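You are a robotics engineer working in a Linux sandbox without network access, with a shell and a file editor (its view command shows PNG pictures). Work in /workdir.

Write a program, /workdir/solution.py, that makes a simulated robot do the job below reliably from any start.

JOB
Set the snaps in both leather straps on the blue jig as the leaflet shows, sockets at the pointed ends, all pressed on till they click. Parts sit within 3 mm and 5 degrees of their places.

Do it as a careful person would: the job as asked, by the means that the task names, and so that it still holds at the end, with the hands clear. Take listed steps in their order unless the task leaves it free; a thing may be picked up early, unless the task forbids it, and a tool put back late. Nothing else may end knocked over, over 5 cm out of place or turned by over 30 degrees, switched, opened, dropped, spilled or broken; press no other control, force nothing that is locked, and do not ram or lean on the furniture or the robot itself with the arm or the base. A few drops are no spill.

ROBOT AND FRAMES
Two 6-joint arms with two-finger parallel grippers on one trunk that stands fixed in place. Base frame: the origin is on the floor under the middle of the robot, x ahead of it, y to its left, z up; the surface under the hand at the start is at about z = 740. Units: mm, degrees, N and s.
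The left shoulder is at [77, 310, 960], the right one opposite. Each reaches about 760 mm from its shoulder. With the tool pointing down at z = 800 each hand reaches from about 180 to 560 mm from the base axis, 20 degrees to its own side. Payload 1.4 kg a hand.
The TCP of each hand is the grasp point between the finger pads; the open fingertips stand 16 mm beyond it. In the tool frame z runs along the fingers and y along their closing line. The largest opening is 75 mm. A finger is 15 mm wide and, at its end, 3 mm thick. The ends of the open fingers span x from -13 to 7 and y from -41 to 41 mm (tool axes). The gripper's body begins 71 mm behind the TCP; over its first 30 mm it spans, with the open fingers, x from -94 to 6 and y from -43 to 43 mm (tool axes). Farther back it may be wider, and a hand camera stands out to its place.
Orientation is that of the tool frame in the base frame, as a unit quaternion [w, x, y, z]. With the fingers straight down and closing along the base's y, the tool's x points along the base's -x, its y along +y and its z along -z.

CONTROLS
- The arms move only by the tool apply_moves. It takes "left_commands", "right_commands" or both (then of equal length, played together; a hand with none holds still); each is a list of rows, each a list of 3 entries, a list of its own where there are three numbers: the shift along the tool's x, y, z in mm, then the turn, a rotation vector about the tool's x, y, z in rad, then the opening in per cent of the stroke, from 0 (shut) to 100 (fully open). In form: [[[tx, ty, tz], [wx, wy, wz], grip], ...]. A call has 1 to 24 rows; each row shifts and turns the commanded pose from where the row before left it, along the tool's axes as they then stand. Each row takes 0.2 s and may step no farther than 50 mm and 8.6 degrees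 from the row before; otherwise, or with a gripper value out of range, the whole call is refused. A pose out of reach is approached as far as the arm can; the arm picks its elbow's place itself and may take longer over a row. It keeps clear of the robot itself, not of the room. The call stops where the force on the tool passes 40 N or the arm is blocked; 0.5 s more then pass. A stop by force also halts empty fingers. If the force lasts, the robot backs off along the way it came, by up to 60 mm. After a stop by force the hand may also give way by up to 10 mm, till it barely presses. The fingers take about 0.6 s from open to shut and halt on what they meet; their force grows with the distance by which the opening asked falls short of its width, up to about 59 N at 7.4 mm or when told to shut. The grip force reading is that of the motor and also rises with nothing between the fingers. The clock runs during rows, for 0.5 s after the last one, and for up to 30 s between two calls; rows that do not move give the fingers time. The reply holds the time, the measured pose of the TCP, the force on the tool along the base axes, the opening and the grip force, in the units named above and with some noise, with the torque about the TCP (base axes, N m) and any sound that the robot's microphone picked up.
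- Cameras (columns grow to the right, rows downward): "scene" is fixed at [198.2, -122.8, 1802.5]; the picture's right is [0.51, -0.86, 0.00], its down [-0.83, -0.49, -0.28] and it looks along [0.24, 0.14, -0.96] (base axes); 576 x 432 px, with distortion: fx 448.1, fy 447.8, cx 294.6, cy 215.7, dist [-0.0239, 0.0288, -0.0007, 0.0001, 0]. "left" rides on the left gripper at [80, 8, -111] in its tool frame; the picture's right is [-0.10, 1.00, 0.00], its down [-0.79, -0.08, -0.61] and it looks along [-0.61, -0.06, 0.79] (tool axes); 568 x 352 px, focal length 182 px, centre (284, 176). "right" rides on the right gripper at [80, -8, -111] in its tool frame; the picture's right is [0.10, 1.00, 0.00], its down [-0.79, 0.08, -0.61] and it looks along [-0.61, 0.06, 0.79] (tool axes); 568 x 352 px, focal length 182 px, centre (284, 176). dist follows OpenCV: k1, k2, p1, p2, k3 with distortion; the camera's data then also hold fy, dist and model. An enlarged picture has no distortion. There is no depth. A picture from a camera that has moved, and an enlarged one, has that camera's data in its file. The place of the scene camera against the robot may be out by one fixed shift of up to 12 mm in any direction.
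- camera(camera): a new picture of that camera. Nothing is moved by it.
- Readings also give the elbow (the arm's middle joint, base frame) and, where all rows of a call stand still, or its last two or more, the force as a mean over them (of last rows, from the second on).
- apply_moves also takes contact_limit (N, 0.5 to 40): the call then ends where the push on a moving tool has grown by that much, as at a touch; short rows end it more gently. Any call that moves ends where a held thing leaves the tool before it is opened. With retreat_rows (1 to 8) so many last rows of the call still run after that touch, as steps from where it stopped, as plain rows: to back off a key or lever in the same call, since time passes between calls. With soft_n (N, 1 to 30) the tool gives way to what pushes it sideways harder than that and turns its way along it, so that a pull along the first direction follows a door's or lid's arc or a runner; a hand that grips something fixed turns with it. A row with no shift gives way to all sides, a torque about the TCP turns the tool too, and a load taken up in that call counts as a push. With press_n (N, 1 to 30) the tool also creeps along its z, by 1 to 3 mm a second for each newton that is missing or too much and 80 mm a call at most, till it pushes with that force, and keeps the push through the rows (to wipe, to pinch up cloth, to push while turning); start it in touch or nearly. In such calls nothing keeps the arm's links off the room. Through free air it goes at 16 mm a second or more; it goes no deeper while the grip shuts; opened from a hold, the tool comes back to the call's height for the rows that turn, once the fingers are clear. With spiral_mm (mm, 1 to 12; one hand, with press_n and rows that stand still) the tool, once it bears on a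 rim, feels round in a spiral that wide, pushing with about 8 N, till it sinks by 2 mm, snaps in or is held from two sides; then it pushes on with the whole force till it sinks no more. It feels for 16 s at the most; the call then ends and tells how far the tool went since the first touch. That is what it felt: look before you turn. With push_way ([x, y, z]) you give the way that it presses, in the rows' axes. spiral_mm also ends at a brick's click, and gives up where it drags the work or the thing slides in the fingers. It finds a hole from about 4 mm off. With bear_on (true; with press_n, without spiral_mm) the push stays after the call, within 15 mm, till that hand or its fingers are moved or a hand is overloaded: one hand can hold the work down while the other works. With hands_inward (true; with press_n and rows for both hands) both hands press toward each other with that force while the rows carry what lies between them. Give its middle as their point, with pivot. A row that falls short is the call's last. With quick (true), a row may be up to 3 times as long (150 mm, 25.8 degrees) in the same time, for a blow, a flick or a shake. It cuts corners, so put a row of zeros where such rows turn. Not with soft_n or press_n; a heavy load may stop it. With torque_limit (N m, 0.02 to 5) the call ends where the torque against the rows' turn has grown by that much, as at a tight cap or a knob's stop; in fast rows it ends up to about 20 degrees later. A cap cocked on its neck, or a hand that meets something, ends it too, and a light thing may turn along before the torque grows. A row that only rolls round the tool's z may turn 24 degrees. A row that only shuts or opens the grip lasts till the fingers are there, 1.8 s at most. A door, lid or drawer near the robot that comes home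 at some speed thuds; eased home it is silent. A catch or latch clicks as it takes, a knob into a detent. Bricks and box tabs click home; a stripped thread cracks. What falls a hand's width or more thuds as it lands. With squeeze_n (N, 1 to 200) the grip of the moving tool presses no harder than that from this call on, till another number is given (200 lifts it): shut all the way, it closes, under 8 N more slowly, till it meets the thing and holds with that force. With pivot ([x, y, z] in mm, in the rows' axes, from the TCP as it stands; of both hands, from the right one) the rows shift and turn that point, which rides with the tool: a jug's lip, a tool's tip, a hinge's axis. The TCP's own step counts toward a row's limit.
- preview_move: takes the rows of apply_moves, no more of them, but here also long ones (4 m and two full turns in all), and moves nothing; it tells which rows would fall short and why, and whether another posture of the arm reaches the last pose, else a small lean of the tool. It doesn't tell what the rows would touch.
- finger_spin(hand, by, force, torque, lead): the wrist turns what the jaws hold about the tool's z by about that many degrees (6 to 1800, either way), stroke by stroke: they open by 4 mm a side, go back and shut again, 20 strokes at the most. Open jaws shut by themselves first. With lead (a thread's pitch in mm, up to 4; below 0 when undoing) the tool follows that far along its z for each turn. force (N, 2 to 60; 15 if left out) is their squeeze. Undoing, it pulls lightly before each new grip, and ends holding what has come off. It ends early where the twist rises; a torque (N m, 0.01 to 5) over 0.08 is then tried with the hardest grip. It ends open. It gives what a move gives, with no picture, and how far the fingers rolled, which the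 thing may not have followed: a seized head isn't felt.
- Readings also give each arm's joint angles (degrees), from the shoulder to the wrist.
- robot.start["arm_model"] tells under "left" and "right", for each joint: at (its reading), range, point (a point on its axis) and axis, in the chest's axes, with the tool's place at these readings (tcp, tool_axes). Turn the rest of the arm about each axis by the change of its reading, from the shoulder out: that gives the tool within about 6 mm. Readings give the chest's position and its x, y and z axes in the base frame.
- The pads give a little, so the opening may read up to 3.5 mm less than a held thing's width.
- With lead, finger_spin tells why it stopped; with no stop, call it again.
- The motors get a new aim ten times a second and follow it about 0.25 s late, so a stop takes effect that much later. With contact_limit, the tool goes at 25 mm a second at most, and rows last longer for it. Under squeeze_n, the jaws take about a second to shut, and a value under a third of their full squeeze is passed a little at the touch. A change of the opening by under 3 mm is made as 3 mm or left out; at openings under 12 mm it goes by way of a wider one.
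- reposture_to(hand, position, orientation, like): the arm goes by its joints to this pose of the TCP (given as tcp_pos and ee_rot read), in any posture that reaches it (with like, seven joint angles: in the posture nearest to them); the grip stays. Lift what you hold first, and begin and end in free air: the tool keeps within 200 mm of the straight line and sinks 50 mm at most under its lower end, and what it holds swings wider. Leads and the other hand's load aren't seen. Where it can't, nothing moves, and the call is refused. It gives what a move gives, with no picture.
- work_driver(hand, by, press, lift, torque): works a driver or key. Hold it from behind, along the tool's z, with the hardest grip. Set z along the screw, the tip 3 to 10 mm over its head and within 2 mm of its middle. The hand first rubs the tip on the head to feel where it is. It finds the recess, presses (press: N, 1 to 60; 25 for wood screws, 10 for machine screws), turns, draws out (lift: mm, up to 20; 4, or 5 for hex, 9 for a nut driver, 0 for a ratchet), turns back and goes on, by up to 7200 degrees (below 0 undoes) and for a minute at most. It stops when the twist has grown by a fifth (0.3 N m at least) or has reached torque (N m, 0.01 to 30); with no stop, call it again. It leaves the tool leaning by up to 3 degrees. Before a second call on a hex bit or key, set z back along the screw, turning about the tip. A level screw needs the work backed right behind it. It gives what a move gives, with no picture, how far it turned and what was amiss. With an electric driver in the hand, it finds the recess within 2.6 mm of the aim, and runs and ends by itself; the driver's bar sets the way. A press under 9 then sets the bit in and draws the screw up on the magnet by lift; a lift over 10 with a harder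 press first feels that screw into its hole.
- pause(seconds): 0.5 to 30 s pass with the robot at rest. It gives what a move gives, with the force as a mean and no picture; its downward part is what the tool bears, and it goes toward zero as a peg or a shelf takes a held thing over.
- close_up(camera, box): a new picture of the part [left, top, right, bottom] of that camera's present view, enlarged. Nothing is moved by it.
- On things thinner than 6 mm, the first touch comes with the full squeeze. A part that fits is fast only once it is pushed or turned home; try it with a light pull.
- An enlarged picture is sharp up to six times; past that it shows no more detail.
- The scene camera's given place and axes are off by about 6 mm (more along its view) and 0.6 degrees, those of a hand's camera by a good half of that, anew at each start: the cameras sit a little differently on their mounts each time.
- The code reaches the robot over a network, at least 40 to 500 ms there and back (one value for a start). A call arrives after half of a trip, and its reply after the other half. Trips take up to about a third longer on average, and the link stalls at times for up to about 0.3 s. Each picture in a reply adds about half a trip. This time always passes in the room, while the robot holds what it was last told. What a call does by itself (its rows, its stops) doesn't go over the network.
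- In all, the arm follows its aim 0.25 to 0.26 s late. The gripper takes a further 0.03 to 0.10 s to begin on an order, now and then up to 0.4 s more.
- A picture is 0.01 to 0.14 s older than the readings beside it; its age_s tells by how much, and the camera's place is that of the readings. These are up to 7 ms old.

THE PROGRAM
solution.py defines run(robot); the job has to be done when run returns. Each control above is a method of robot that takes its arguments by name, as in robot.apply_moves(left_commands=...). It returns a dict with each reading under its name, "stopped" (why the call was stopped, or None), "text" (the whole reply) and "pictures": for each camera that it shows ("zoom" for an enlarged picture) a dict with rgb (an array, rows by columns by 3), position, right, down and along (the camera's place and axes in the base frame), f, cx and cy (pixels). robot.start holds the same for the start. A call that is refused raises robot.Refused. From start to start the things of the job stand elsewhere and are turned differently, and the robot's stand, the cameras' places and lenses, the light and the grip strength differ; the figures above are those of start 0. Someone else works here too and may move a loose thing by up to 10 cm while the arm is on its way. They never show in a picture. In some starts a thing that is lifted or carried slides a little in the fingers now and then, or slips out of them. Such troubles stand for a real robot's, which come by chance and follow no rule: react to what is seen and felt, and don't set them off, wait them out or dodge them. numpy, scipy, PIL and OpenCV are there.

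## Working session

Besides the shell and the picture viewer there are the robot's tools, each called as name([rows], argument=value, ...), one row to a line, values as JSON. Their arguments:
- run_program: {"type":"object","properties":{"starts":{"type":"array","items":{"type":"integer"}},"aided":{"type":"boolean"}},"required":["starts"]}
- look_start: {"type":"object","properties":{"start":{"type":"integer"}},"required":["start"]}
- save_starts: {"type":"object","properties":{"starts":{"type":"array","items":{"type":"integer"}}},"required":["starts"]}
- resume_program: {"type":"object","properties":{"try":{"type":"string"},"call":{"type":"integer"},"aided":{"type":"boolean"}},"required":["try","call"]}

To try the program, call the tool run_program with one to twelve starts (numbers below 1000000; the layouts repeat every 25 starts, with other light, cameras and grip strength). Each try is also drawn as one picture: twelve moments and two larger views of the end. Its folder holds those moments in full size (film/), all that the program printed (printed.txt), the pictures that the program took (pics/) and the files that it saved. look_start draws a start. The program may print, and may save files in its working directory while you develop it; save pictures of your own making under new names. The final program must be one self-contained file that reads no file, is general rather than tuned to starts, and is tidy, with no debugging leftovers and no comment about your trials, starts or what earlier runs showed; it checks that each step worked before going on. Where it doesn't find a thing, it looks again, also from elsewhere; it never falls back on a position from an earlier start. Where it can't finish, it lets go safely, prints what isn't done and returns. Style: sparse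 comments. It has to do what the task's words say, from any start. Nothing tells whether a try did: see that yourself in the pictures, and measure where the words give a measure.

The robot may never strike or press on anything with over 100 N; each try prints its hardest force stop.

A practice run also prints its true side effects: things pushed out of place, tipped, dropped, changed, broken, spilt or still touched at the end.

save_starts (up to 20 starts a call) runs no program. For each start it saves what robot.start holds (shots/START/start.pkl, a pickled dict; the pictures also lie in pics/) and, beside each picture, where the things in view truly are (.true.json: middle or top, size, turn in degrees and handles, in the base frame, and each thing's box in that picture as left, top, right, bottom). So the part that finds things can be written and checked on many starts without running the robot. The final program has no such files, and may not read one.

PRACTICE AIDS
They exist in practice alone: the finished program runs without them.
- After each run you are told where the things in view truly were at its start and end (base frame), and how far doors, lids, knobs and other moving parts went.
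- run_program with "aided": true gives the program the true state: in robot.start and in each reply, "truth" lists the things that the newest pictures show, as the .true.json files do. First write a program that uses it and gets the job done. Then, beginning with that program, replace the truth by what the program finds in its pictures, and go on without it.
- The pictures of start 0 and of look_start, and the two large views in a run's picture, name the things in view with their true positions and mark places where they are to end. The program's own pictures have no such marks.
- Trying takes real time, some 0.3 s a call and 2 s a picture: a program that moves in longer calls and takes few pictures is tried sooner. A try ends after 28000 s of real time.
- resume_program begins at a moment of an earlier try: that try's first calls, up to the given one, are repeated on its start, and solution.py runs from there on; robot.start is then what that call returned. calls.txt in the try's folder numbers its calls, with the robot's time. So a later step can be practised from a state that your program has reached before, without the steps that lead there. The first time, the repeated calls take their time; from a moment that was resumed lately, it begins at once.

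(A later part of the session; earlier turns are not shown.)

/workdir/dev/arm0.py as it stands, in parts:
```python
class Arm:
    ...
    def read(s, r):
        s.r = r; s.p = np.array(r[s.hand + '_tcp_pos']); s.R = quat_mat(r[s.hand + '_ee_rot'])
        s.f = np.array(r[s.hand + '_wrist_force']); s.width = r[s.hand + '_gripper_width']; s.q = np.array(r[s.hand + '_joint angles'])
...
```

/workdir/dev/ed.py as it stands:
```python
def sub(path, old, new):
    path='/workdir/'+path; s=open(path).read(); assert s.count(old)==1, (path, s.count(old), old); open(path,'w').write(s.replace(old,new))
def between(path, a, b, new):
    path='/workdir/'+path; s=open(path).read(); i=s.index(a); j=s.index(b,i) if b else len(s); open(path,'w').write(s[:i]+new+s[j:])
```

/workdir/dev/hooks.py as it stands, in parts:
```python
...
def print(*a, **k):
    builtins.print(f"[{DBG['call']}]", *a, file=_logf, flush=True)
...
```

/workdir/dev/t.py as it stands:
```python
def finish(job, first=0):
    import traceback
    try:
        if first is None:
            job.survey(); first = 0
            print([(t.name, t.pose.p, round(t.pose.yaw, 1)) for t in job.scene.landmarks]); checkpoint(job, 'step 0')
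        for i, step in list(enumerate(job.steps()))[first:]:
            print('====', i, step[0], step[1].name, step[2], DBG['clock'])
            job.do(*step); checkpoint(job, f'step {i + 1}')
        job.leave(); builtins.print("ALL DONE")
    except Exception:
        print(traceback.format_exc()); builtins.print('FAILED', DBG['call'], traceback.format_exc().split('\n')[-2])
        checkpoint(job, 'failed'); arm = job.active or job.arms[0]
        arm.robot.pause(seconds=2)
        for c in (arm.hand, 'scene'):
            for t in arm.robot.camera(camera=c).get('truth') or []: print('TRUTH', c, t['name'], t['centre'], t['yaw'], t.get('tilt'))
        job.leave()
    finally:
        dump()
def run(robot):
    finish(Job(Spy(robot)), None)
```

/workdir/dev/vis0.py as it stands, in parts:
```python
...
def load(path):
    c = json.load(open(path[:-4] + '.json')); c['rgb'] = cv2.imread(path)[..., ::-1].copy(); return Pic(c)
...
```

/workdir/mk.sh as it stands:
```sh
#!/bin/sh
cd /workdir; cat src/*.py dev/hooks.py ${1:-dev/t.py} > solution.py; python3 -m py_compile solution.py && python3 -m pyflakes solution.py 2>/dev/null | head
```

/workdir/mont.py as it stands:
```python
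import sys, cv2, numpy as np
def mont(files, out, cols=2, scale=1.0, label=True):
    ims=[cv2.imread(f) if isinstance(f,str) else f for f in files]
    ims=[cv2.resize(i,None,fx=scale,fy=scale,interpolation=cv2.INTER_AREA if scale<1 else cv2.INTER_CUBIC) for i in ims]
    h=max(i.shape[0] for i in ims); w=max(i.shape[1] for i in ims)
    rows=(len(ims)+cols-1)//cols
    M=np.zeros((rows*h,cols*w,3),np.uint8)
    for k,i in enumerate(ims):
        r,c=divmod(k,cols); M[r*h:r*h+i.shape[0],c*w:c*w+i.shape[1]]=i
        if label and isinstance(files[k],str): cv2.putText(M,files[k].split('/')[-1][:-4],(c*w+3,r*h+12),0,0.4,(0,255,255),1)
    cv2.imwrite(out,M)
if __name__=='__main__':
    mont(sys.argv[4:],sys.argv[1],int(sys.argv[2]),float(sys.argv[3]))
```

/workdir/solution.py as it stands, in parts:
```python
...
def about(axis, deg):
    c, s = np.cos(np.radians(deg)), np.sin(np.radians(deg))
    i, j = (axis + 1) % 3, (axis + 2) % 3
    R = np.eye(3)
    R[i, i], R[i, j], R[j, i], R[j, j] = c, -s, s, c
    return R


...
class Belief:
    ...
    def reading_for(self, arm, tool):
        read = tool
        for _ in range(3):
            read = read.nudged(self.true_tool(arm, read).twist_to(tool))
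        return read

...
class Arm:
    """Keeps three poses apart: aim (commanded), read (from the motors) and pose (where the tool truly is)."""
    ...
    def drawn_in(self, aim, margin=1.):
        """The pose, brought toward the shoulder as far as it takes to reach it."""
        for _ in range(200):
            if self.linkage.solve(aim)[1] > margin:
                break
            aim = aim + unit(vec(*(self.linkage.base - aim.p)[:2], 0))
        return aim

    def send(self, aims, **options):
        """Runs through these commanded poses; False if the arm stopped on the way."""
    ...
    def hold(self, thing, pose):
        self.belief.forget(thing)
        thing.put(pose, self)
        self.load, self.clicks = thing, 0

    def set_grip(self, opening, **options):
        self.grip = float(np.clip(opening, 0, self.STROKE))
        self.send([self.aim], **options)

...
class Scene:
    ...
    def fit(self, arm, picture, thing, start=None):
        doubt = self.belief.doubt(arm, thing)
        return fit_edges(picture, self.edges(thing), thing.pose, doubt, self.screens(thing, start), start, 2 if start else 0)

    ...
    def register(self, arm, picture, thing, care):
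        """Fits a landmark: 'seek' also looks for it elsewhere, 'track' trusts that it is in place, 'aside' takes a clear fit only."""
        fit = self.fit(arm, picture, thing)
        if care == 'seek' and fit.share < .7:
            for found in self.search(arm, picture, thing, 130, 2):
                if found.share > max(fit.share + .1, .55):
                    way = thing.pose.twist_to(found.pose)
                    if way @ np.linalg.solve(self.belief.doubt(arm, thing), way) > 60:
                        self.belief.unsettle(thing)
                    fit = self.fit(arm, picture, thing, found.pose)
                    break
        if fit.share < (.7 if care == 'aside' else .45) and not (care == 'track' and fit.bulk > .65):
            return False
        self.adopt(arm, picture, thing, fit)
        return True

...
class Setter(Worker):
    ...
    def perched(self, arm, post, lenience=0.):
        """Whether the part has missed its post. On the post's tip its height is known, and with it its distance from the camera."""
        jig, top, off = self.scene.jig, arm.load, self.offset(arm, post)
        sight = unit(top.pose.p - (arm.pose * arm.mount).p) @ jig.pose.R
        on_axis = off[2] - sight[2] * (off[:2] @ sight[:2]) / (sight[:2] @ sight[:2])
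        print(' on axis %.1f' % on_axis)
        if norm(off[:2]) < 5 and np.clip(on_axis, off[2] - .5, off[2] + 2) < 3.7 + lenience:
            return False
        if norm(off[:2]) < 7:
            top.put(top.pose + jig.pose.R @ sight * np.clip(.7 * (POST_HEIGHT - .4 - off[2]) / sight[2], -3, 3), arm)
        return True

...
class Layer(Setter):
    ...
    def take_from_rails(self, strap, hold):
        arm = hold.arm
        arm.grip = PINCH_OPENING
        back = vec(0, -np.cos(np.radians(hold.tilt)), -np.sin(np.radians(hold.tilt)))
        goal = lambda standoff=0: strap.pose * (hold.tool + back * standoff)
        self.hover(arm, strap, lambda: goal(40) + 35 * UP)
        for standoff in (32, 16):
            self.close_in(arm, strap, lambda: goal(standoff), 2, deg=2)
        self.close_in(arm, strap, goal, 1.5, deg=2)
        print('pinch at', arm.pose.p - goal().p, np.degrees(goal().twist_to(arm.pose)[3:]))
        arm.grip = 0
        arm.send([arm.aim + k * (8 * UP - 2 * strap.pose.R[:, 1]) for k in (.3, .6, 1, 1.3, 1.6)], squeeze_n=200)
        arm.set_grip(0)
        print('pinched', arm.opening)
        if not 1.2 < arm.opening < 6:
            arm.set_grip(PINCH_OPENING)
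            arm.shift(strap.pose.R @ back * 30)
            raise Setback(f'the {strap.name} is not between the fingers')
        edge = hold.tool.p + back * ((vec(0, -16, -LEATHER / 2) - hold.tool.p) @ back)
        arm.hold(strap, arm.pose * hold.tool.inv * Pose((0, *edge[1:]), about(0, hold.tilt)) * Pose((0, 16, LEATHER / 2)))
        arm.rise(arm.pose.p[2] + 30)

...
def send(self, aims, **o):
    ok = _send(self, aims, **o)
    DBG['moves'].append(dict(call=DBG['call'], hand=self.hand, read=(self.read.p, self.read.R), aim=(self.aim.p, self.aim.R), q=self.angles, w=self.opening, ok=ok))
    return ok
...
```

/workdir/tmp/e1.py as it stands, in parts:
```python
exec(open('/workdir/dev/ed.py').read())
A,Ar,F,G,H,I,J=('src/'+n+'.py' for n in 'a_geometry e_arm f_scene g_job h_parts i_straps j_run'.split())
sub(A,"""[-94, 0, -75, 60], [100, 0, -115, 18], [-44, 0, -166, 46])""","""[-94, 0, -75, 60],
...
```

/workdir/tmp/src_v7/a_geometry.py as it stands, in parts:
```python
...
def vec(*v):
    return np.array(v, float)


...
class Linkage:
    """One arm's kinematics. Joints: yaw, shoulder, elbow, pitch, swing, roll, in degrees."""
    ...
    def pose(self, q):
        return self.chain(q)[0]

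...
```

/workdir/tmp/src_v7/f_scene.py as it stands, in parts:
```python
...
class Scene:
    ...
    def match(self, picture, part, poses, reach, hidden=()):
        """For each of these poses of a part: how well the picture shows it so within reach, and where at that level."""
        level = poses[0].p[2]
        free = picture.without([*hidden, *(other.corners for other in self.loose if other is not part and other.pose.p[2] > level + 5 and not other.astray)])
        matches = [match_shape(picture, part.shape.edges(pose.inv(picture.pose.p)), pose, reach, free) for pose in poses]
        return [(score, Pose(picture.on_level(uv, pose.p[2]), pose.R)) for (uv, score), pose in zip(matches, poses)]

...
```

View /workdir/tmp/a.png

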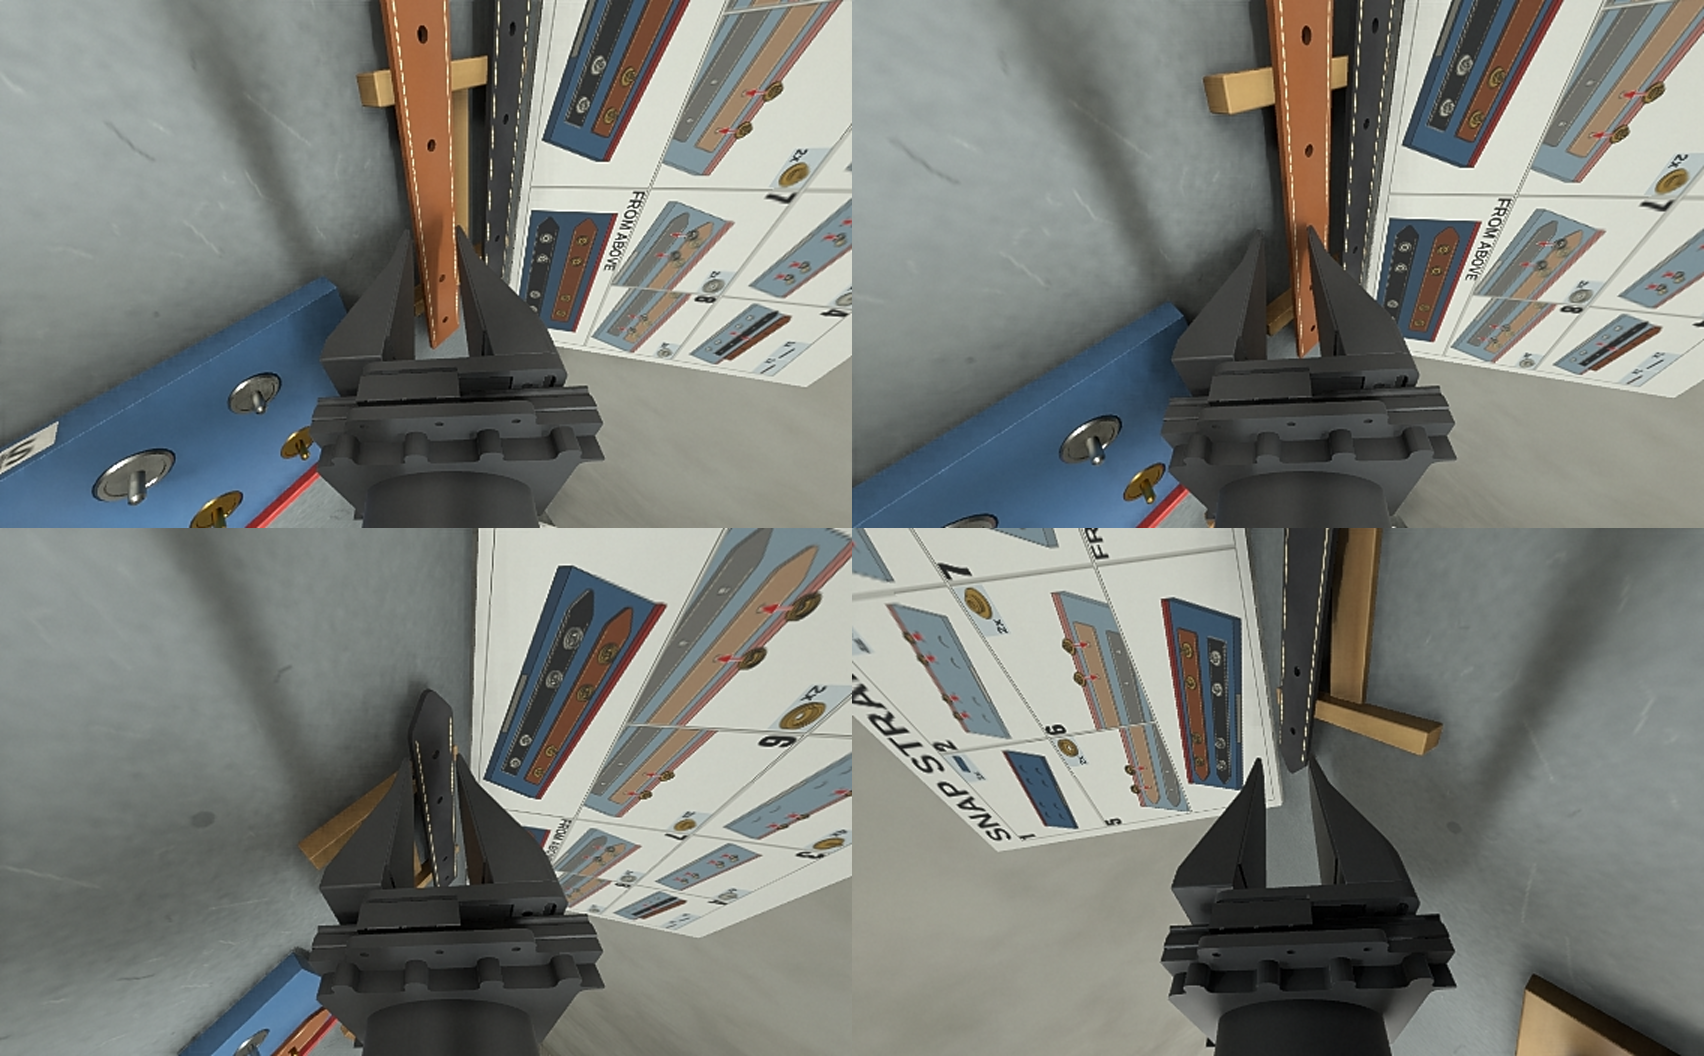

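```bash
cd /workdir && cat > tmp/nd.py <<'E'
exec(open('/workdir/dev/lib.py').read())
allN=[]
for run in sorted(glob.glob('runs/034_*')+glob.glob('runs/032_*')):
    if run.endswith('032_start11'): continue
    L=pickle.load(open(run+'/log.pkl','rb')); S=L['start']
    K={h:Linkage(S['arm_model'][h],vec(*S['chest position'])) for h in('left','right')}
    txt=open(run+'/log.txt').read().split('\n')
    # pinch phases
    spans=[];a=None
    for l in txt:
        m=re.match(r'\[(\d+)\] (plan \w+ 24|pinch at|SETBACK)',l)
        if m:
            if m[2].startswith('plan'): a=int(m[1])
            elif a: spans.append((a,int(m[1]))); a=None
    out=[]
    for c,h,q,t,d,o in L['nudges']:
        if o.get('free',True) and 'pace' not in o:
            e=K[h].pose(q+d).p-K[h].pose(q+t).p; mv=K[h].pose(q+t).p-K[h].pose(q).p
            allN.append((t,d-t,e,mv))
            if any(a<c<=b for a,b in spans) and norm(mv)>12: out.append('%d:%.0f'%(norm(mv),e[2]))
    print(run[5:],' '.join(out))
T=np.array([a[0] for a in allN]); E=np.array([a[1] for a in allN]); X=np.array([a[2] for a in allN]); M=norm([a[3] for a in allN],axis=1)
for lo,hi in((0,3),(3,6),(6,10),(10,14),(14,20),(20,40),(40,200)):
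    k=(M>=lo)&(M<hi); print(lo,hi,k.sum(),'z err mean %.1f sd %.1f'%(X[k,2].mean(),X[k,2].std()),np.percentile(X[k,2],[1,99]))
for j in(1,2,3):
    print('joint',j,' '.join('%s:%.2f±%.2f'%((lo,hi),E[k,j].mean(),E[k,j].std()) for lo,hi in((-9,-3),(-3,-1.5),(-1.5,-.5),(-.5,-.04),(-.04,.04),(.04,.5),(.5,1.5),(1.5,3),(3,9)) for k in [(T[:,j]>=lo)&(T[:,j]<hi)] if k.sum()>5))
E
python3 tmp/nd.py
```

```text
032_start1 33:-2 15:3 17:-2 46:3 17:1 16:1
032_start12 39:1 17:-0 13:1 48:-1 15:0 16:2
032_start13 43:1 17:-2 16:1 46:-1 15:1 17:1
032_start19 38:-1 16:4 17:-2 46:3 15:2 16:-1
032_start5 42:3 16:-1 16:2 49:2 17:4 16:0
034_start100 33:2 16:1 17:0 46:-0 16:2 17:0
034_start102 46:3 16:-2 15:-2 47:2 16:-1 15:2
034_start103 35:5 15:-2 15:-1 47:2 15:2 16:-1
034_start107 45:-1 15:2 15:2 34:0 16:3 15:-1
034_start114 45:1 15:0 16:13 14:-4 35:-0 15:0 15:1 48:-1 15:3 17:13 14:12 38:-11 15:-0 16:-1
034_start115 46:-0 16:1 17:1 38:2 15:-1 16:2
034_start117 43:1 17:-0 15:1 47:1 17:2 16:1
034_start118 40:1 15:1 16:2 41:1 16:-0 16:0
0 3 1540 z err mean -0.0 sd 1.3 [-3.7   3.51]
3 6 353 z err mean 0.0 sd 2.2 [-6.09  5.46]
6 10 53 z err mean 1.0 sd 3.5 [-7.13  7.93]
10 14 144 z err mean 0.6 sd 2.4 [-3.83  8.94]
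14 20 304 z err mean 0.2 sd 2.3 [-5.63  7.27]
20 40 608 z err mean -0.4 sd 2.0 [-5.14  4.45]
40 200 67 z err mean -0.2 sd 1.8 [-4.94  3.48]
joint 1 (-9, -3):-0.19±0.12 (-3, -1.5):0.02±0.24 (-1.5, -0.5):0.02±0.40 (-0.5, -0.04):-0.00±0.19 (-0.04, 0.04):0.00±0.10 (0.04, 0.5):-0.02±0.19 (0.5, 1.5):0.13±0.28 (1.5, 3):0.02±0.24 (3, 9):-0.04±0.28
joint 2 (-9, -3):-0.02±0.30 (-3, -1.5):-0.06±0.42 (-1.5, -0.5):-0.05±0.39 (-0.5, -0.04):-0.03±0.29 (-0.04, 0.04):0.02±0.22 (0.04, 0.5):0.06±0.31 (0.5, 1.5):0.05±0.42 (1.5, 3):0.02±0.29 (3, 9):-0.05±0.42
joint 3 (-9, -3):0.12±0.27 (-3, -1.5):-0.06±0.25 (-1.5, -0.5):-0.06±0.27 (-0.5, -0.04):-0.09±0.24 (-0.04, 0.04):-0.01±0.19 (0.04, 0.5):0.08±0.25 (0.5, 1.5):-0.00±0.36 (1.5, 3):-0.06±0.35 (3, 9):-0.09±0.27
```

```bash
cd /workdir && cat > tmp/e2.py <<'E'
exec(open('/workdir/dev/ed.py').read())
A,Ar,F,G,H,I,J=('src/'+n+'.py' for n in 'a_geometry e_arm f_scene g_job h_parts i_straps j_run'.split())
sub(H,"np.clip(on_axis, off[2] - .5, off[2] + 2)","np.clip(on_axis, off[2] - .5, off[2] + .5)")
sub(F,"(care == 'track' and fit.bulk > .65)","(care == 'track' and fit.bulk > .55)")
sub(I,"""        back = vec(0, -np.cos(np.radians(hold.tilt)), -np.sin(np.radians(hold.tilt)))
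        goal = lambda standoff=0: strap.pose * (hold.tool + back * standoff)
""","""        _, back, down = -about(0, hold.tilt).T
        goal = lambda standoff=0: strap.pose * (hold.tool + (back + down / 4) * standoff)
""")
E
python3 tmp/e2.py; cat > dev/chaos.py <<'E'
_travel = Arm.travel
CH = dict(rng=None, n={})
def travel(self, goal):
    CH['rng'] = CH['rng'] or np.random.default_rng(int(abs(self.robot.start['pictures']['scene']['rgb'].astype(int).sum())))
    rng, load = CH['rng'], self.load
    if load and CH['n'].get(load, 0) < 1 and rng.random() < (.45 if isinstance(load.shape, Slab) else .3):
        CH['n'][load] = 1
        route = self.route(self.aim, self.drawn_in(self.belief.reading_for(self, goal)))
        self.send(route[:rng.integers(1, len(route) + 1)])
        print('CHAOS', load.name, load.pose.p)
        self.load = None; self.set_grip(self.opening + 14); self.load = load; self.set_grip(0)
    return _travel(self, goal)
Arm.travel = travel
E
cat dev/t.py dev/chaos.py > tmp/test.py; ./mk.sh tmp/test.py; python3 -c "import solution"; tail -2 solution.py
```

```text
    return _travel(self, goal)
Arm.travel = travel
```

run_program(starts=[128,131,134,141], aided=true)

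```text
start 128: the program ran to its end; ended at 572 s after 325 calls; force stops 0; side effects: none; picture: runs/035_start128/film.png
truly, at the start (base frame, mm): snap jig middle [439.0, 5.0, 751.0], turned -17.0 degrees; brass snap cap middle [497.0, 354.0, 767.0], turned -108.0 degrees; brass snap cap middle [482.0, 306.0, 767.0], turned -108.0 degrees; brass snap cap middle [466.0, 259.0, 767.0], turned -108.0 degrees; brass snap cap middle [451.0, 211.0, 767.0], turned -108.0 degrees; brown leather strap middle [626.0, 4.0, 756.0], turned -90.0 degrees; nickel snap cap middle [474.0, -146.0, 767.0], turned -85.0 degrees; nickel snap cap middle [479.0, -196.0, 767.0], turned -85.0 degrees; nickel snap cap middle [483.0, -245.0, 767.0], turned -85.0 degrees; nickel snap cap middle [487.0, -295.0, 767.0], turned -85.0 degrees; black leather strap middle [690.0, 4.0, 756.0], turned -90.0 degrees; brass snap socket middle [516.0, 243.0, 763.0], turned -108.0 degrees; brass snap socket middle [547.0, 338.0, 763.0], turned -108.0 degrees; brass snap stud middle [501.0, 195.0, 764.0], turned -108.0 degrees; brass snap stud middle [531.0, 290.0, 764.0], turned -108.0 degrees; nickel snap socket middle [535.0, -241.0, 763.0], turned -85.0 degrees
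truly, at the end (base frame, mm): snap jig middle [439.0, 5.0, 751.0], turned -17.0 degrees; brass snap cap middle [497.0, 354.0, 767.0], turned -108.0 degrees; brass snap cap middle [504.0, 68.0, 746.0], turned 116.0 degrees; brass snap cap middle [405.0, 41.0, 759.0], turned -139.0 degrees; brass snap cap middle [365.0, 53.0, 759.0], turned -124.0 degrees; brown leather strap middle [626.0, 4.0, 756.0], turned -90.0 degrees; nickel snap cap middle [474.0, -146.0, 767.0], turned -85.0 degrees; nickel snap cap middle [479.0, -196.0, 767.0], turned -85.0 degrees; nickel snap cap middle [483.0, -245.0, 767.0], turned -85.0 degrees; nickel snap cap middle [487.0, -295.0, 767.0], turned -85.0 degrees; black leather strap middle [690.0, 4.0, 756.0], turned -90.0 degrees; brass snap socket middle [516.0, 243.0, 763.0], turned -108.0 degrees; brass snap socket middle [547.0, 338.0, 763.0], turned -108.0 degrees; brass snap stud middle [501.0, 195.0, 764.0], turned -108.0 degrees; brass snap stud middle [531.0, 290.0, 764.0], turned -108.0 degrees; nickel snap socket middle [535.0, -241.0, 763.0], turned -85.0 degrees
FAILED 320 <run_path>.Trouble: the brass cap is not where it was

start 131: the program ran to its end; ended at 803 s after 547 calls; force stops 0; side effects: none; picture: runs/035_start131/film.png
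truly, at the start (base frame, mm): snap jig middle [489.0, -41.0, 751.0], turned -5.0 degrees; brass snap cap middle [446.0, 217.0, 767.0], turned -52.0 degrees; brass snap cap middle [477.0, 178.0, 767.0], turned -52.0 degrees; brass snap cap middle [508.0, 138.0, 767.0], turned -52.0 degrees; brass snap cap middle [539.0, 99.0, 767.0], turned -52.0 degrees; brown leather strap middle [682.0, -64.0, 756.0], turned -86.0 degrees; nickel snap cap middle [453.0, -242.0, 767.0], turned -83.0 degrees; nickel snap cap middle [459.0, -292.0, 767.0], turned -83.0 degrees; nickel snap cap middle [465.0, -342.0, 767.0], turned -83.0 degrees; nickel snap cap middle [471.0, -391.0, 767.0], turned -83.0 degrees; black leather strap middle [746.0, -60.0, 756.0], turned -86.0 degrees; brass snap socket middle [549.0, 170.0, 763.0], turned -52.0 degrees; brass snap socket middle [487.0, 249.0, 763.0], turned -52.0 degrees; brass snap stud middle [580.0, 131.0, 764.0], turned -52.0 degrees; brass snap stud middle [518.0, 210.0, 764.0], turned -52.0 degrees; nickel snap socket middle [517.0, -335.0, 763.0], turned -83.0 degrees
truly, at the end (base frame, mm): snap jig middle [489.0, -41.0, 751.0], turned -5.0 degrees; brass snap cap middle [562.0, 156.0, 758.0], turned 18.0 degrees; brass snap cap middle [533.0, -21.0, 759.0], turned -89.0 degrees; brass snap cap middle [448.0, -13.0, 759.0], turned -71.0 degrees; brass snap cap middle [406.0, -11.0, 759.0], turned -62.0 degrees; brown leather strap middle [682.0, -64.0, 756.0], turned -86.0 degrees; nickel snap cap middle [453.0, -242.0, 767.0], turned -83.0 degrees; nickel snap cap middle [459.0, -292.0, 767.0], turned -83.0 degrees; nickel snap cap middle [465.0, -342.0, 767.0], turned -83.0 degrees; nickel snap cap middle [471.0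, -391.0, 767.0], turned -83.0 degrees; black leather strap middle [746.0, -60.0, 756.0], turned -86.0 degrees; brass snap socket middle [557.0, 168.0, 763.0], turned -53.0 degrees; brass snap socket middle [494.0, 245.0, 763.0], turned -51.0 degrees; brass snap stud middle [588.0, 128.0, 764.0], turned -51.0 degrees; brass snap stud middle [525.0, 206.0, 764.0], turned -51.0 degrees; nickel snap socket middle [517.0, -335.0, 763.0], turned -83.0 degrees
FAILED 542 <run_path>.Trouble: the brass cap is not where it was

start 134: the program ran to its end; ended at 1227 s after 662 calls; force stops 0; side effects: none; picture: runs/035_start134/film.png
truly, at the start (base frame, mm): snap jig middle [511.0, 50.0, 751.0], turned -90.0 degrees; brass snap cap middle [549.0, 429.0, 767.0], turned -115.0 degrees; brass snap cap middle [528.0, 383.0, 767.0], turned -115.0 degrees; brass snap cap middle [507.0, 338.0, 767.0], turned -115.0 degrees; brass snap cap middle [487.0, 292.0, 767.0], turned -115.0 degrees; brown leather strap middle [625.0, 78.0, 756.0], turned -95.0 degrees; nickel snap cap middle [516.0, -205.0, 767.0], turned -70.0 degrees; nickel snap cap middle [534.0, -252.0, 767.0], turned -70.0 degrees; nickel snap cap middle [551.0, -299.0, 767.0], turned -70.0 degrees; nickel snap cap middle [568.0, -345.0, 767.0], turned -70.0 degrees; black leather strap middle [689.0, 73.0, 756.0], turned -95.0 degrees; brass snap socket middle [555.0, 316.0, 763.0], turned -115.0 degrees; brass snap socket middle [596.0, 407.0, 763.0], turned -115.0 degrees; brass snap stud middle [534.0, 271.0, 764.0], turned -115.0 degrees; brass snap stud middle [575.0, 362.0, 764.0], turned -115.0 degrees; nickel snap socket middle [600.0, -280.0, 763.0], turned -70.0 degrees
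truly, at the end (base frame, mm): snap jig middle [511.0, 50.0, 751.0], turned -90.0 degrees; brass snap cap middle [536.0, 6.0, 759.0], turned -166.0 degrees; brown leather strap middle [535.0, 59.0, 758.0], turned -90.0 degrees; black leather strap middle [480.0, 60.0, 758.0], turned -90.0 degrees; brass snap socket middle [535.0, 135.0, 763.0], turned -131.0 degrees; brass snap socket middle [536.0, 92.0, 763.0], turned -133.0 degrees; brass snap stud middle [536.0, 6.0, 764.0], turned -143.0 degrees; brass snap stud middle [553.0, -4.0, 763.0], turned -141.0 degrees; nickel snap socket middle [600.0, -280.0, 763.0], turned -70.0 degrees; nickel snap socket middle [559.0, -192.0, 761.0], turned -64.0 degrees; nickel snap stud middle [617.0, -327.0, 764.0], turned -70.0 degrees; nickel snap stud middle [582.0, -234.0, 764.0], turned -70.0 degrees; brass parts board middle [541.0, 350.0, 752.0], turned -115.0 degrees; nickel parts board middle [567.0, -266.0, 752.0], turned -70.0 degrees
FAILED 658 <run_path>.Trouble: the brass stud is out of reach

start 141: the program ran to its end; ended at 889 s after 553 calls; force stops 0; side effects: none; picture: runs/035_start141/film.png
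truly, at the start (base frame, mm): snap jig middle [499.0, -37.0, 751.0], turned 7.0 degrees; brass snap cap middle [515.0, 310.0, 767.0], turned -79.0 degrees; brass snap cap middle [524.0, 261.0, 767.0], turned -79.0 degrees; brass snap cap middle [534.0, 212.0, 767.0], turned -79.0 degrees; brass snap cap middle [543.0, 163.0, 767.0], turned -79.0 degrees; brown leather strap middle [676.0, 4.0, 756.0], turned -90.0 degrees; nickel snap cap middle [499.0, -176.0, 767.0], turned -115.0 degrees; nickel snap cap middle [478.0, -222.0, 767.0], turned -115.0 degrees; nickel snap cap middle [457.0, -267.0, 767.0], turned -115.0 degrees; nickel snap cap middle [435.0, -312.0, 767.0], turned -115.0 degrees; black leather strap middle [740.0, 4.0, 756.0], turned -90.0 degrees; brass snap socket middle [585.0, 222.0, 763.0], turned -79.0 degrees; brass snap socket middle [566.0, 320.0, 763.0], turned -79.0 degrees; brass snap stud middle [594.0, 172.0, 764.0], turned -79.0 degrees; brass snap stud middle [575.0, 271.0, 764.0], turned -79.0 degrees; nickel snap socket middle [504.0, -289.0, 763.0], turned -115.0 degrees
truly, at the end (base frame, mm): snap jig middle [499.0, -37.0, 751.0], turned 7.0 degrees; brass snap cap middle [515.0, 310.0, 767.0], turned -79.0 degrees; brass snap cap middle [696.0, 218.0, 747.0], turned 147.0 degrees; brass snap cap middle [453.0, -18.0, 759.0], turned -106.0 degrees; brass snap cap middle [411.0, -24.0, 759.0], turned -105.0 degrees; brown leather strap middle [676.0, 4.0, 756.0], turned -90.0 degrees; nickel snap cap middle [508.0, -177.0, 767.0], turned -119.0 degrees; nickel snap cap middle [485.0, -221.0, 767.0], turned -118.0 degrees; nickel snap cap middle [462.0, -265.0, 767.0], turned -118.0 degrees; nickel snap cap middle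 [438.0, -309.0, 767.0], turned -119.0 degrees; black leather strap middle [740.0, 4.0, 756.0], turned -90.0 degrees; brass snap socket middle [430.0, -147.0, 743.0], turned -74.0 degrees; brass snap socket middle [566.0, 320.0, 763.0], turned -79.0 degrees; brass snap stud middle [594.0, 173.0, 764.0], turned -79.0 degrees; brass snap stud middle [575.0, 271.0, 764.0], turned -79.0 degrees; nickel snap socket middle [508.0, -290.0, 763.0], turned -119.0 degrees
FAILED 548 <run_path>.Trouble: the brass cap is not where it was
```

```bash
cd /workdir; for s in 128 141; do echo == $s; grep -v "reg \|settle\|target\|over \|down \|SEEN" runs/035_start$s/log.txt | grep -A42 -m3 "CHAOS" | cut -c1-140 | tail -n 75 | head -75; done
```

```text
== 128
[41] CHAOS brass cap [367.88  53.5  788.97]
[43] SETBACK the brass cap has slipped out
[46]  glimpse [362.43  53.91 760.82]
[47]  identify 0.43 [364.74  51.57 752.32] 0 0.30
[50]  identify 0.42 [364.92  51.71 752.32] 0 0.27
[50]  lies [0.27 0.01 0.02] 0.0
[50] CHECKPOINT step 1 63.6
[50] ==== 1 brass cap (-43, 24, -3.6) 63.6
[50] pick brass cap left 10.000000000000012
[56]    measure brass cap [0.29 0.3  0.11] tilt -0.1 score 0.37 bulk 0.88
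[61]  at [ 1.16 -0.05  0.64]
[62]  shut 3.1
[64]  held [ 3.75 -0.06 24.07]
[71]    measure brass cap [-0.38 -0.05  0.47] tilt -0.2 score 0.45 bulk 0.90
[74]    measure brass cap [-0.06  0.01  0.09] tilt -0.2 score 0.45 bulk 0.89
[77]    measure brass cap [-0.1  -0.    0.13] tilt -0.0 score 0.46 bulk 0.93
[80]    measure brass cap [ 0.05  0.   -0.  ] tilt 0.1 score 0.35 bulk 0.73
[84]  identify 0.39 [404.26  39.73 752.33] 0 0.28
[84]  lies [-0.28  0.27  0.  ] 0.0
[84] CHECKPOINT step 2 110.4
[84] ==== 2 brass cap (43, 24, -3.6) 110.4
[84] pick brass cap left 19.999999999999993
[91]    measure brass cap [ 0.07 -0.01  0.07] tilt -0.1 score 0.38 bulk 0.92
[96]  at [0.32 0.71 0.6 ]
[97]  shut 3.1
[99]  held [ 5.67 -0.12 24.25]
[102] CHAOS brass cap [498.89  48.99 799.47]
[104] SETBACK the brass cap has slipped out
[107]  glimpse [482.23  18.56 764.53]
[108]  identify 0.31 [482.32  18.27 762.64] 118 1.47
[108]  glimpse [504.2   71.26 748.49]
[109]  identify 0.36 [505.38  72.56 749.71] 128 0.32
[112]  identify 0.36 [505.14  72.7  749.71] 128 0.34
[112]  lies [ 1.06 61.54 -2.81] 127.82985518716684
[112] across right [np.float64(73.83530151717913), 40, 1] 127.82985518716684
[112] pick brass cap right 40.00000000000001
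[118] SETBACK the brass cap is not where it was
[123]  glimpse [502.58  68.62 748.49]
[124]  identify 0.31 [500.67  67.66 750.03] 119 0.32
[127]  identify 0.41 [503.4   70.31 749.71] 128 0.30
[127]  lies [ 1.03 61.5  -2.93] 127.82985518716684
[127] across right [np.float64(73.83530151717913), 40, 1] 127.82985518716684
[127] pick brass cap right 40.00000000000001
[133] SETBACK the brass cap is not where it was
[138]  glimpse [502.54  68.71 748.49]
[139]  identify 0.41 [503.21  70.23 749.71] 128 0.32
[142]  identify 0.37 [503.13  70.57 749.71] 128 0.36
[142]  lies [ 0.79 61.52 -2.94] 127.82985518716684
[142] across right [np.float64(73.83530151717913), 40, 1] 127.82985518716684
[142] pick brass cap right 40.00000000000001
[150] SETBACK the brass cap is not where it was
[155]  glimpse [502.46  68.99 748.49]
[156]  identify 0.39 [503.06  70.49 749.71] 128 0.32
[159]  identify 0.42 [503.67  70.33 749.71] 128 0.30
[159]  lies [ 1.28 61.43 -2.95] 127.82985518716684
[159] across right [np.float64(73.83530151717913), 40, 1] 127.82985518716684
[159] pick brass cap right 40.00000000000001
[166] SETBACK the brass cap is not where it was
[171]  glimpse [502.65  69.02 748.49]
[172]  identify 0.39 [503.26  70.55 749.71] 128 0.31
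[175]  identify 0.38 [503.31  70.7  749.71] 128 0.34
[175]  lies [ 0.92 61.48 -2.95] 127.82985518716684
[175] across right [np.float64(73.83530151717913), 40, 1] 127.82985518716684
[175] pick brass cap right 40.00000000000001
[181] SETBACK the brass cap is not where it was
[186]  glimpse [502.3   69.58 748.49]
[187]  identify 0.32 [500.36  68.61 750.03] 119 0.32
[190]  identify 0.41 [503.28  70.58 749.71] 128 0.30
[190]  lies [ 0.92 61.46 -2.96] 127.82985518716684
== 141
[109] CHAOS brass cap [548.57 175.3  793.85]
[111] SETBACK the brass cap has slipped out
[114]  glimpse [524.37 216.95 760.27]
[115]  identify 0.17 [523.37 217.33 759.78] 0 0.58
[115]  glimpse [533.94 169.61 760.27]
[116]  identify 0.19 [531.3  169.56 761.27] 10 0.58
[116]  glimpse [592.92 164.99 768.27]
[117]  identify 0.22 [595.18 150.36 761.99] 113 0.93
[120]  identify 0.16 [585.55 153.19 761.85] 118 0.82
[120]  glimpse [564.74 180.64 768.27]
[121]  identify 0.39 [581.69 180.74 761.53] 128 0.34
[124]  identify 0.24 [581.91 178.37 761.32] 11 0.33
[127]  glimpse [526.32 214.59 760.27]
[128]  identify 0.22 [524.12 211.82 771.95] 146 0.62
[131]  identify 0.19 [520.5  220.77 769.48] 128 0.56
[131]  glimpse [599.68 157.9  768.27]
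[132]  identify 0.25 [596.92 150.82 761.64] 124 0.96
[135]  identify 0.11 [600.34 157.39 763.61] 143 0.58
[135]  glimpse [537.82 166.52 760.27]
[136]  identify 0.19 [532.68 166.46 769.54] 128 0.60
[136]  glimpse [596.37 173.52 768.27]
[137]  identify 0.20 [615.96 173.34 761.5 ] 127 0.87
[140]  glimpse [604.38 167.03 768.27]
[141]  identify 0.25 [603.06 150.18 761.85] 118 0.87
[144]  identify 0.21 [592.74 148.9  761.85] 118 0.89
[144]  lies [ 78.38 144.72   9.21] 118.00000000000001
[144] across left [np.float64(280.0), 40, 1] 118.00000000000001
[144] pick brass cap left 40.00000000000001
[147] SETBACK the brass cap is not where it was
[151]  glimpse [538.51 166.93 760.24]
[152]  identify 0.21 [534.27 168.22 772.22] 149 0.59
[155]  identify 0.18 [533.92 166.73 761.23] 10 0.59
[155]  glimpse [660.89 118.99 748.49]
[156]  identify 0.00 [657.48 119.59 767.71] 113 1.06
[156]  glimpse [587.38 180.39 760.24]
[157]  identify 0.09 [587.75 186.61 770.05] 109 0.54
[157]  glimpse [614.51 158.82 748.49]
[158]  identify 0.14 [600.51 157.93 761.49] 128 0.57
[161]  glimpse [537.56 165.09 760.23]
[162]  identify 0.18 [536.59 165.56 760.48] 5 0.60
[162]  glimpse [618.8  187.86 748.49]
[163]  identify 0.10 [629.31 181.99 751.89] 143 1.07
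[163]  glimpse [604.16 157.87 760.23]
```

```bash
cd /workdir && cat > dev/mosaic.py <<'E'
import sys,glob,cv2,numpy as np
sys.path.insert(0,'/workdir'); from mont import mont
# mosaic.py cols run:call[,call..] ...
ims=[]
for a in sys.argv[2:]:
    run,calls=a.split(':')
    for c in calls.split(','):
        for f in sorted(glob.glob(f'/workdir/runs/{run}/dbg/{int(c):04d}_*'))[:1]: ims.append(cv2.resize(cv2.imread(f),(340,340)))
mont(ims,'/workdir/tmp/a.png',int(sys.argv[1]),1)
E
python3 dev/mosaic.py 5 035_start128:108,112,118,133,150 035_start141:115,117,121,124,144; sed -n '/\[112\] across/,/\[118\] SET/p' runs/035_start128/log.txt | cut -c1-160;  python3 - <<'E'
import pickle
for run,cs in (('035_start141',(111,114,121,124,144,200,300,540)),('035_start128',(112,118))):
    D=pickle.load(open(f'/workdir/runs/{run}/log.pkl','rb'))['replies']
    for c in cs: print(run,c,[(t['centre'],t['yaw'],t.get('tilt')) for t in D[c][2].get('truth') or [] if t['name']=='brass snap cap' and t.get('tilt')])
E
for s in 131 134 141; do echo $s; grep "CHAOS\|SETBACK\|across\|CHECKP\|landing\|plan" runs/035_start$s/log.txt | cut -c1-100 | sed 's/np.float64//g' | awk '{k=$2" "$3" "$4" "$5" "$6" "$7" "$8; if(c[k]++<2) print}'; done
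```

```text
[112] across right [np.float64(73.83530151717913), 40, 1] 127.82985518716684
[112] pick brass cap right 40.00000000000001
[115]    reg r jig seek True 0.82/0.93 [ 4.04 -4.3  -3.1  -0.68  0.66 -0.18]
[115]    reg r board aside True 0.94/0.99 [ 0.   -0.23  0.29  0.08 -0.1  -0.21]
[117]    settle 2.5 1 [-1.73 -0.35 -0.58] room 59
[117]    settle 2.5 0 [-1.73 -0.35 -0.58] room 59
[118] SETBACK the brass cap is not where it was
035_start141 111 []
035_start141 114 []
035_start141 121 []
035_start141 124 []
035_start141 144 []
035_start141 200 []
035_start141 300 []
035_start141 540 []
035_start128 112 [([504.0, 68.0, 746.0], 116.0, 128)]
035_start128 118 [([504.0, 68.0, 746.0], 116.0, 128)]
131
[33] CHECKPOINT step 0 43.7
[52] CHAOS brass cap [490.43  55.3  787.98]
[54] SETBACK the brass cap has slipped out
[61] across left [(-16.164698482820853), 4, 1] 127.82985518716684
[75] landing [ 410. -150.  740.] 0 48 0 86.86900906473095
[127] CHECKPOINT step 1 192.2
[174] CHECKPOINT step 2 259.1
[191] CHAOS brass cap [528.2   82.22 798.02]
[193] SETBACK the brass cap has slipped out
[220] SETBACK the brass cap does not sit in the fingers
[244] SETBACK the brass cap does not sit in the fingers
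[285] CHECKPOINT step 3 435.5
[305] CHAOS brass cap [514.15 161.53 802.86]
[319] across left [(253.83530151717912), 40, 1] 127.82985518716684
[359] across left [(321.3353015171791), 40, 1] 127.82985518716684
[362] SETBACK the brass cap is not where it was
[371] across left [(321.3353015171791), 40, 1] 127.82985518716684
[374] SETBACK the brass cap is not where it was
[402] across left [(308.6646984828209), 40, 1] 127.82985518716684
[542] CHECKPOINT failed 793.6
134
[26] CHECKPOINT step 0 42.2
[41] CHAOS brass cap [528.3  211.55 795.9 ]
[43] SETBACK the brass cap has slipped out
[91] CHECKPOINT step 1 155.2
[121] CHECKPOINT step 2 204.1
[153] CHECKPOINT step 3 257.1
[182] CHECKPOINT step 4 308.8
[227] CHECKPOINT step 5 390.8
[265] CHECKPOINT step 6 458.0
[283] CHAOS nickel cap [ 544.   -187.88  796.66]
[285] SETBACK the nickel cap has slipped out
[319] CHECKPOINT step 7 549.6
[349] CHECKPOINT step 8 603.3
[349] plan left 24.0 -45 [-95.   -12.78   7.42] (array([ 320. , -105. ,  743.5]), (-135.0)
[378] plan left 52.0 4 [-22.8    0.    13.36] None
[427] CHECKPOINT step 9 775.9
[427] plan left 24.0 -45 [-95.   -12.78   7.42] (array([320. , -70. , 743.5]), (-135.0))
[443] CHAOS black strap [636.32   6.16 805.6 ]
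[445] SETBACK the black strap has slipped out
[449] plan left 24.0 -45 [-20.   -12.78   7.42] (array([380. ,   0. , 743.5]), (-90.000000
[476] plan left 52.0 0 [-18.35   0.    13.51] None
[519] CHECKPOINT step 10 960.9
[558] CHECKPOINT step 11 1034.9
[588] CHECKPOINT step 12 1091.1
[623] CHECKPOINT step 13 1156.1
[641] CHAOS brass stud [549.16 -15.69 804.74]
[643] SETBACK the brass stud has slipped out
[658] CHECKPOINT failed 1214.0
141
[26] CHECKPOINT step 0 34.4
[57] CHECKPOINT step 1 81.0
[91] CHECKPOINT step 2 131.4
[109] CHAOS brass cap [548.57 175.3  793.85]
[111] SETBACK the brass cap has slipped out
[144] across left [(280.0), 40, 1] 118.00000000000001
[147] SETBACK the brass cap is not where it was
[175] across left [(-22.499999999999986), 8, 1] 138.00000000000003
[178] SETBACK the brass cap is not where it was
[187] across left [(280.0), 40, 1] 113.0
[212] across left [(83.14078969299298), -40, 1] 152.01269900715812
[217] SETBACK the brass cap does not stand as it did
[245] across left [(-38.66469848282088), 8, 1] 127.82985518716684
[265] across left [(-28.835301517179126), 8, 1] 127.82985518716684
[294] across left [(38.27141136145514), 4, 1] 142.71162921870402
[318] across left [(-38.66469848282088), 4, 1] 127.82985518716684
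[323] SETBACK the brass cap does not stand as it did
[337] across left [(-28.835301517179126), 16, 1] 127.82985518716684
[352] landing [ 410. -150.  740.] 0 48 0 96.04604031020172
[369] across right [(5.267366230931444), -12, 1] 133.62640907775196
[389] landing [ 410. -150.  740.] 0 48 0 76.76649394935083
[440] across right [(26.07501496077265), 8, 1] 30.37550652529315
[505] across right [(10.189108432185598), -8, 1] 131.1987698801386
[548] CHECKPOINT failed 877.8
```

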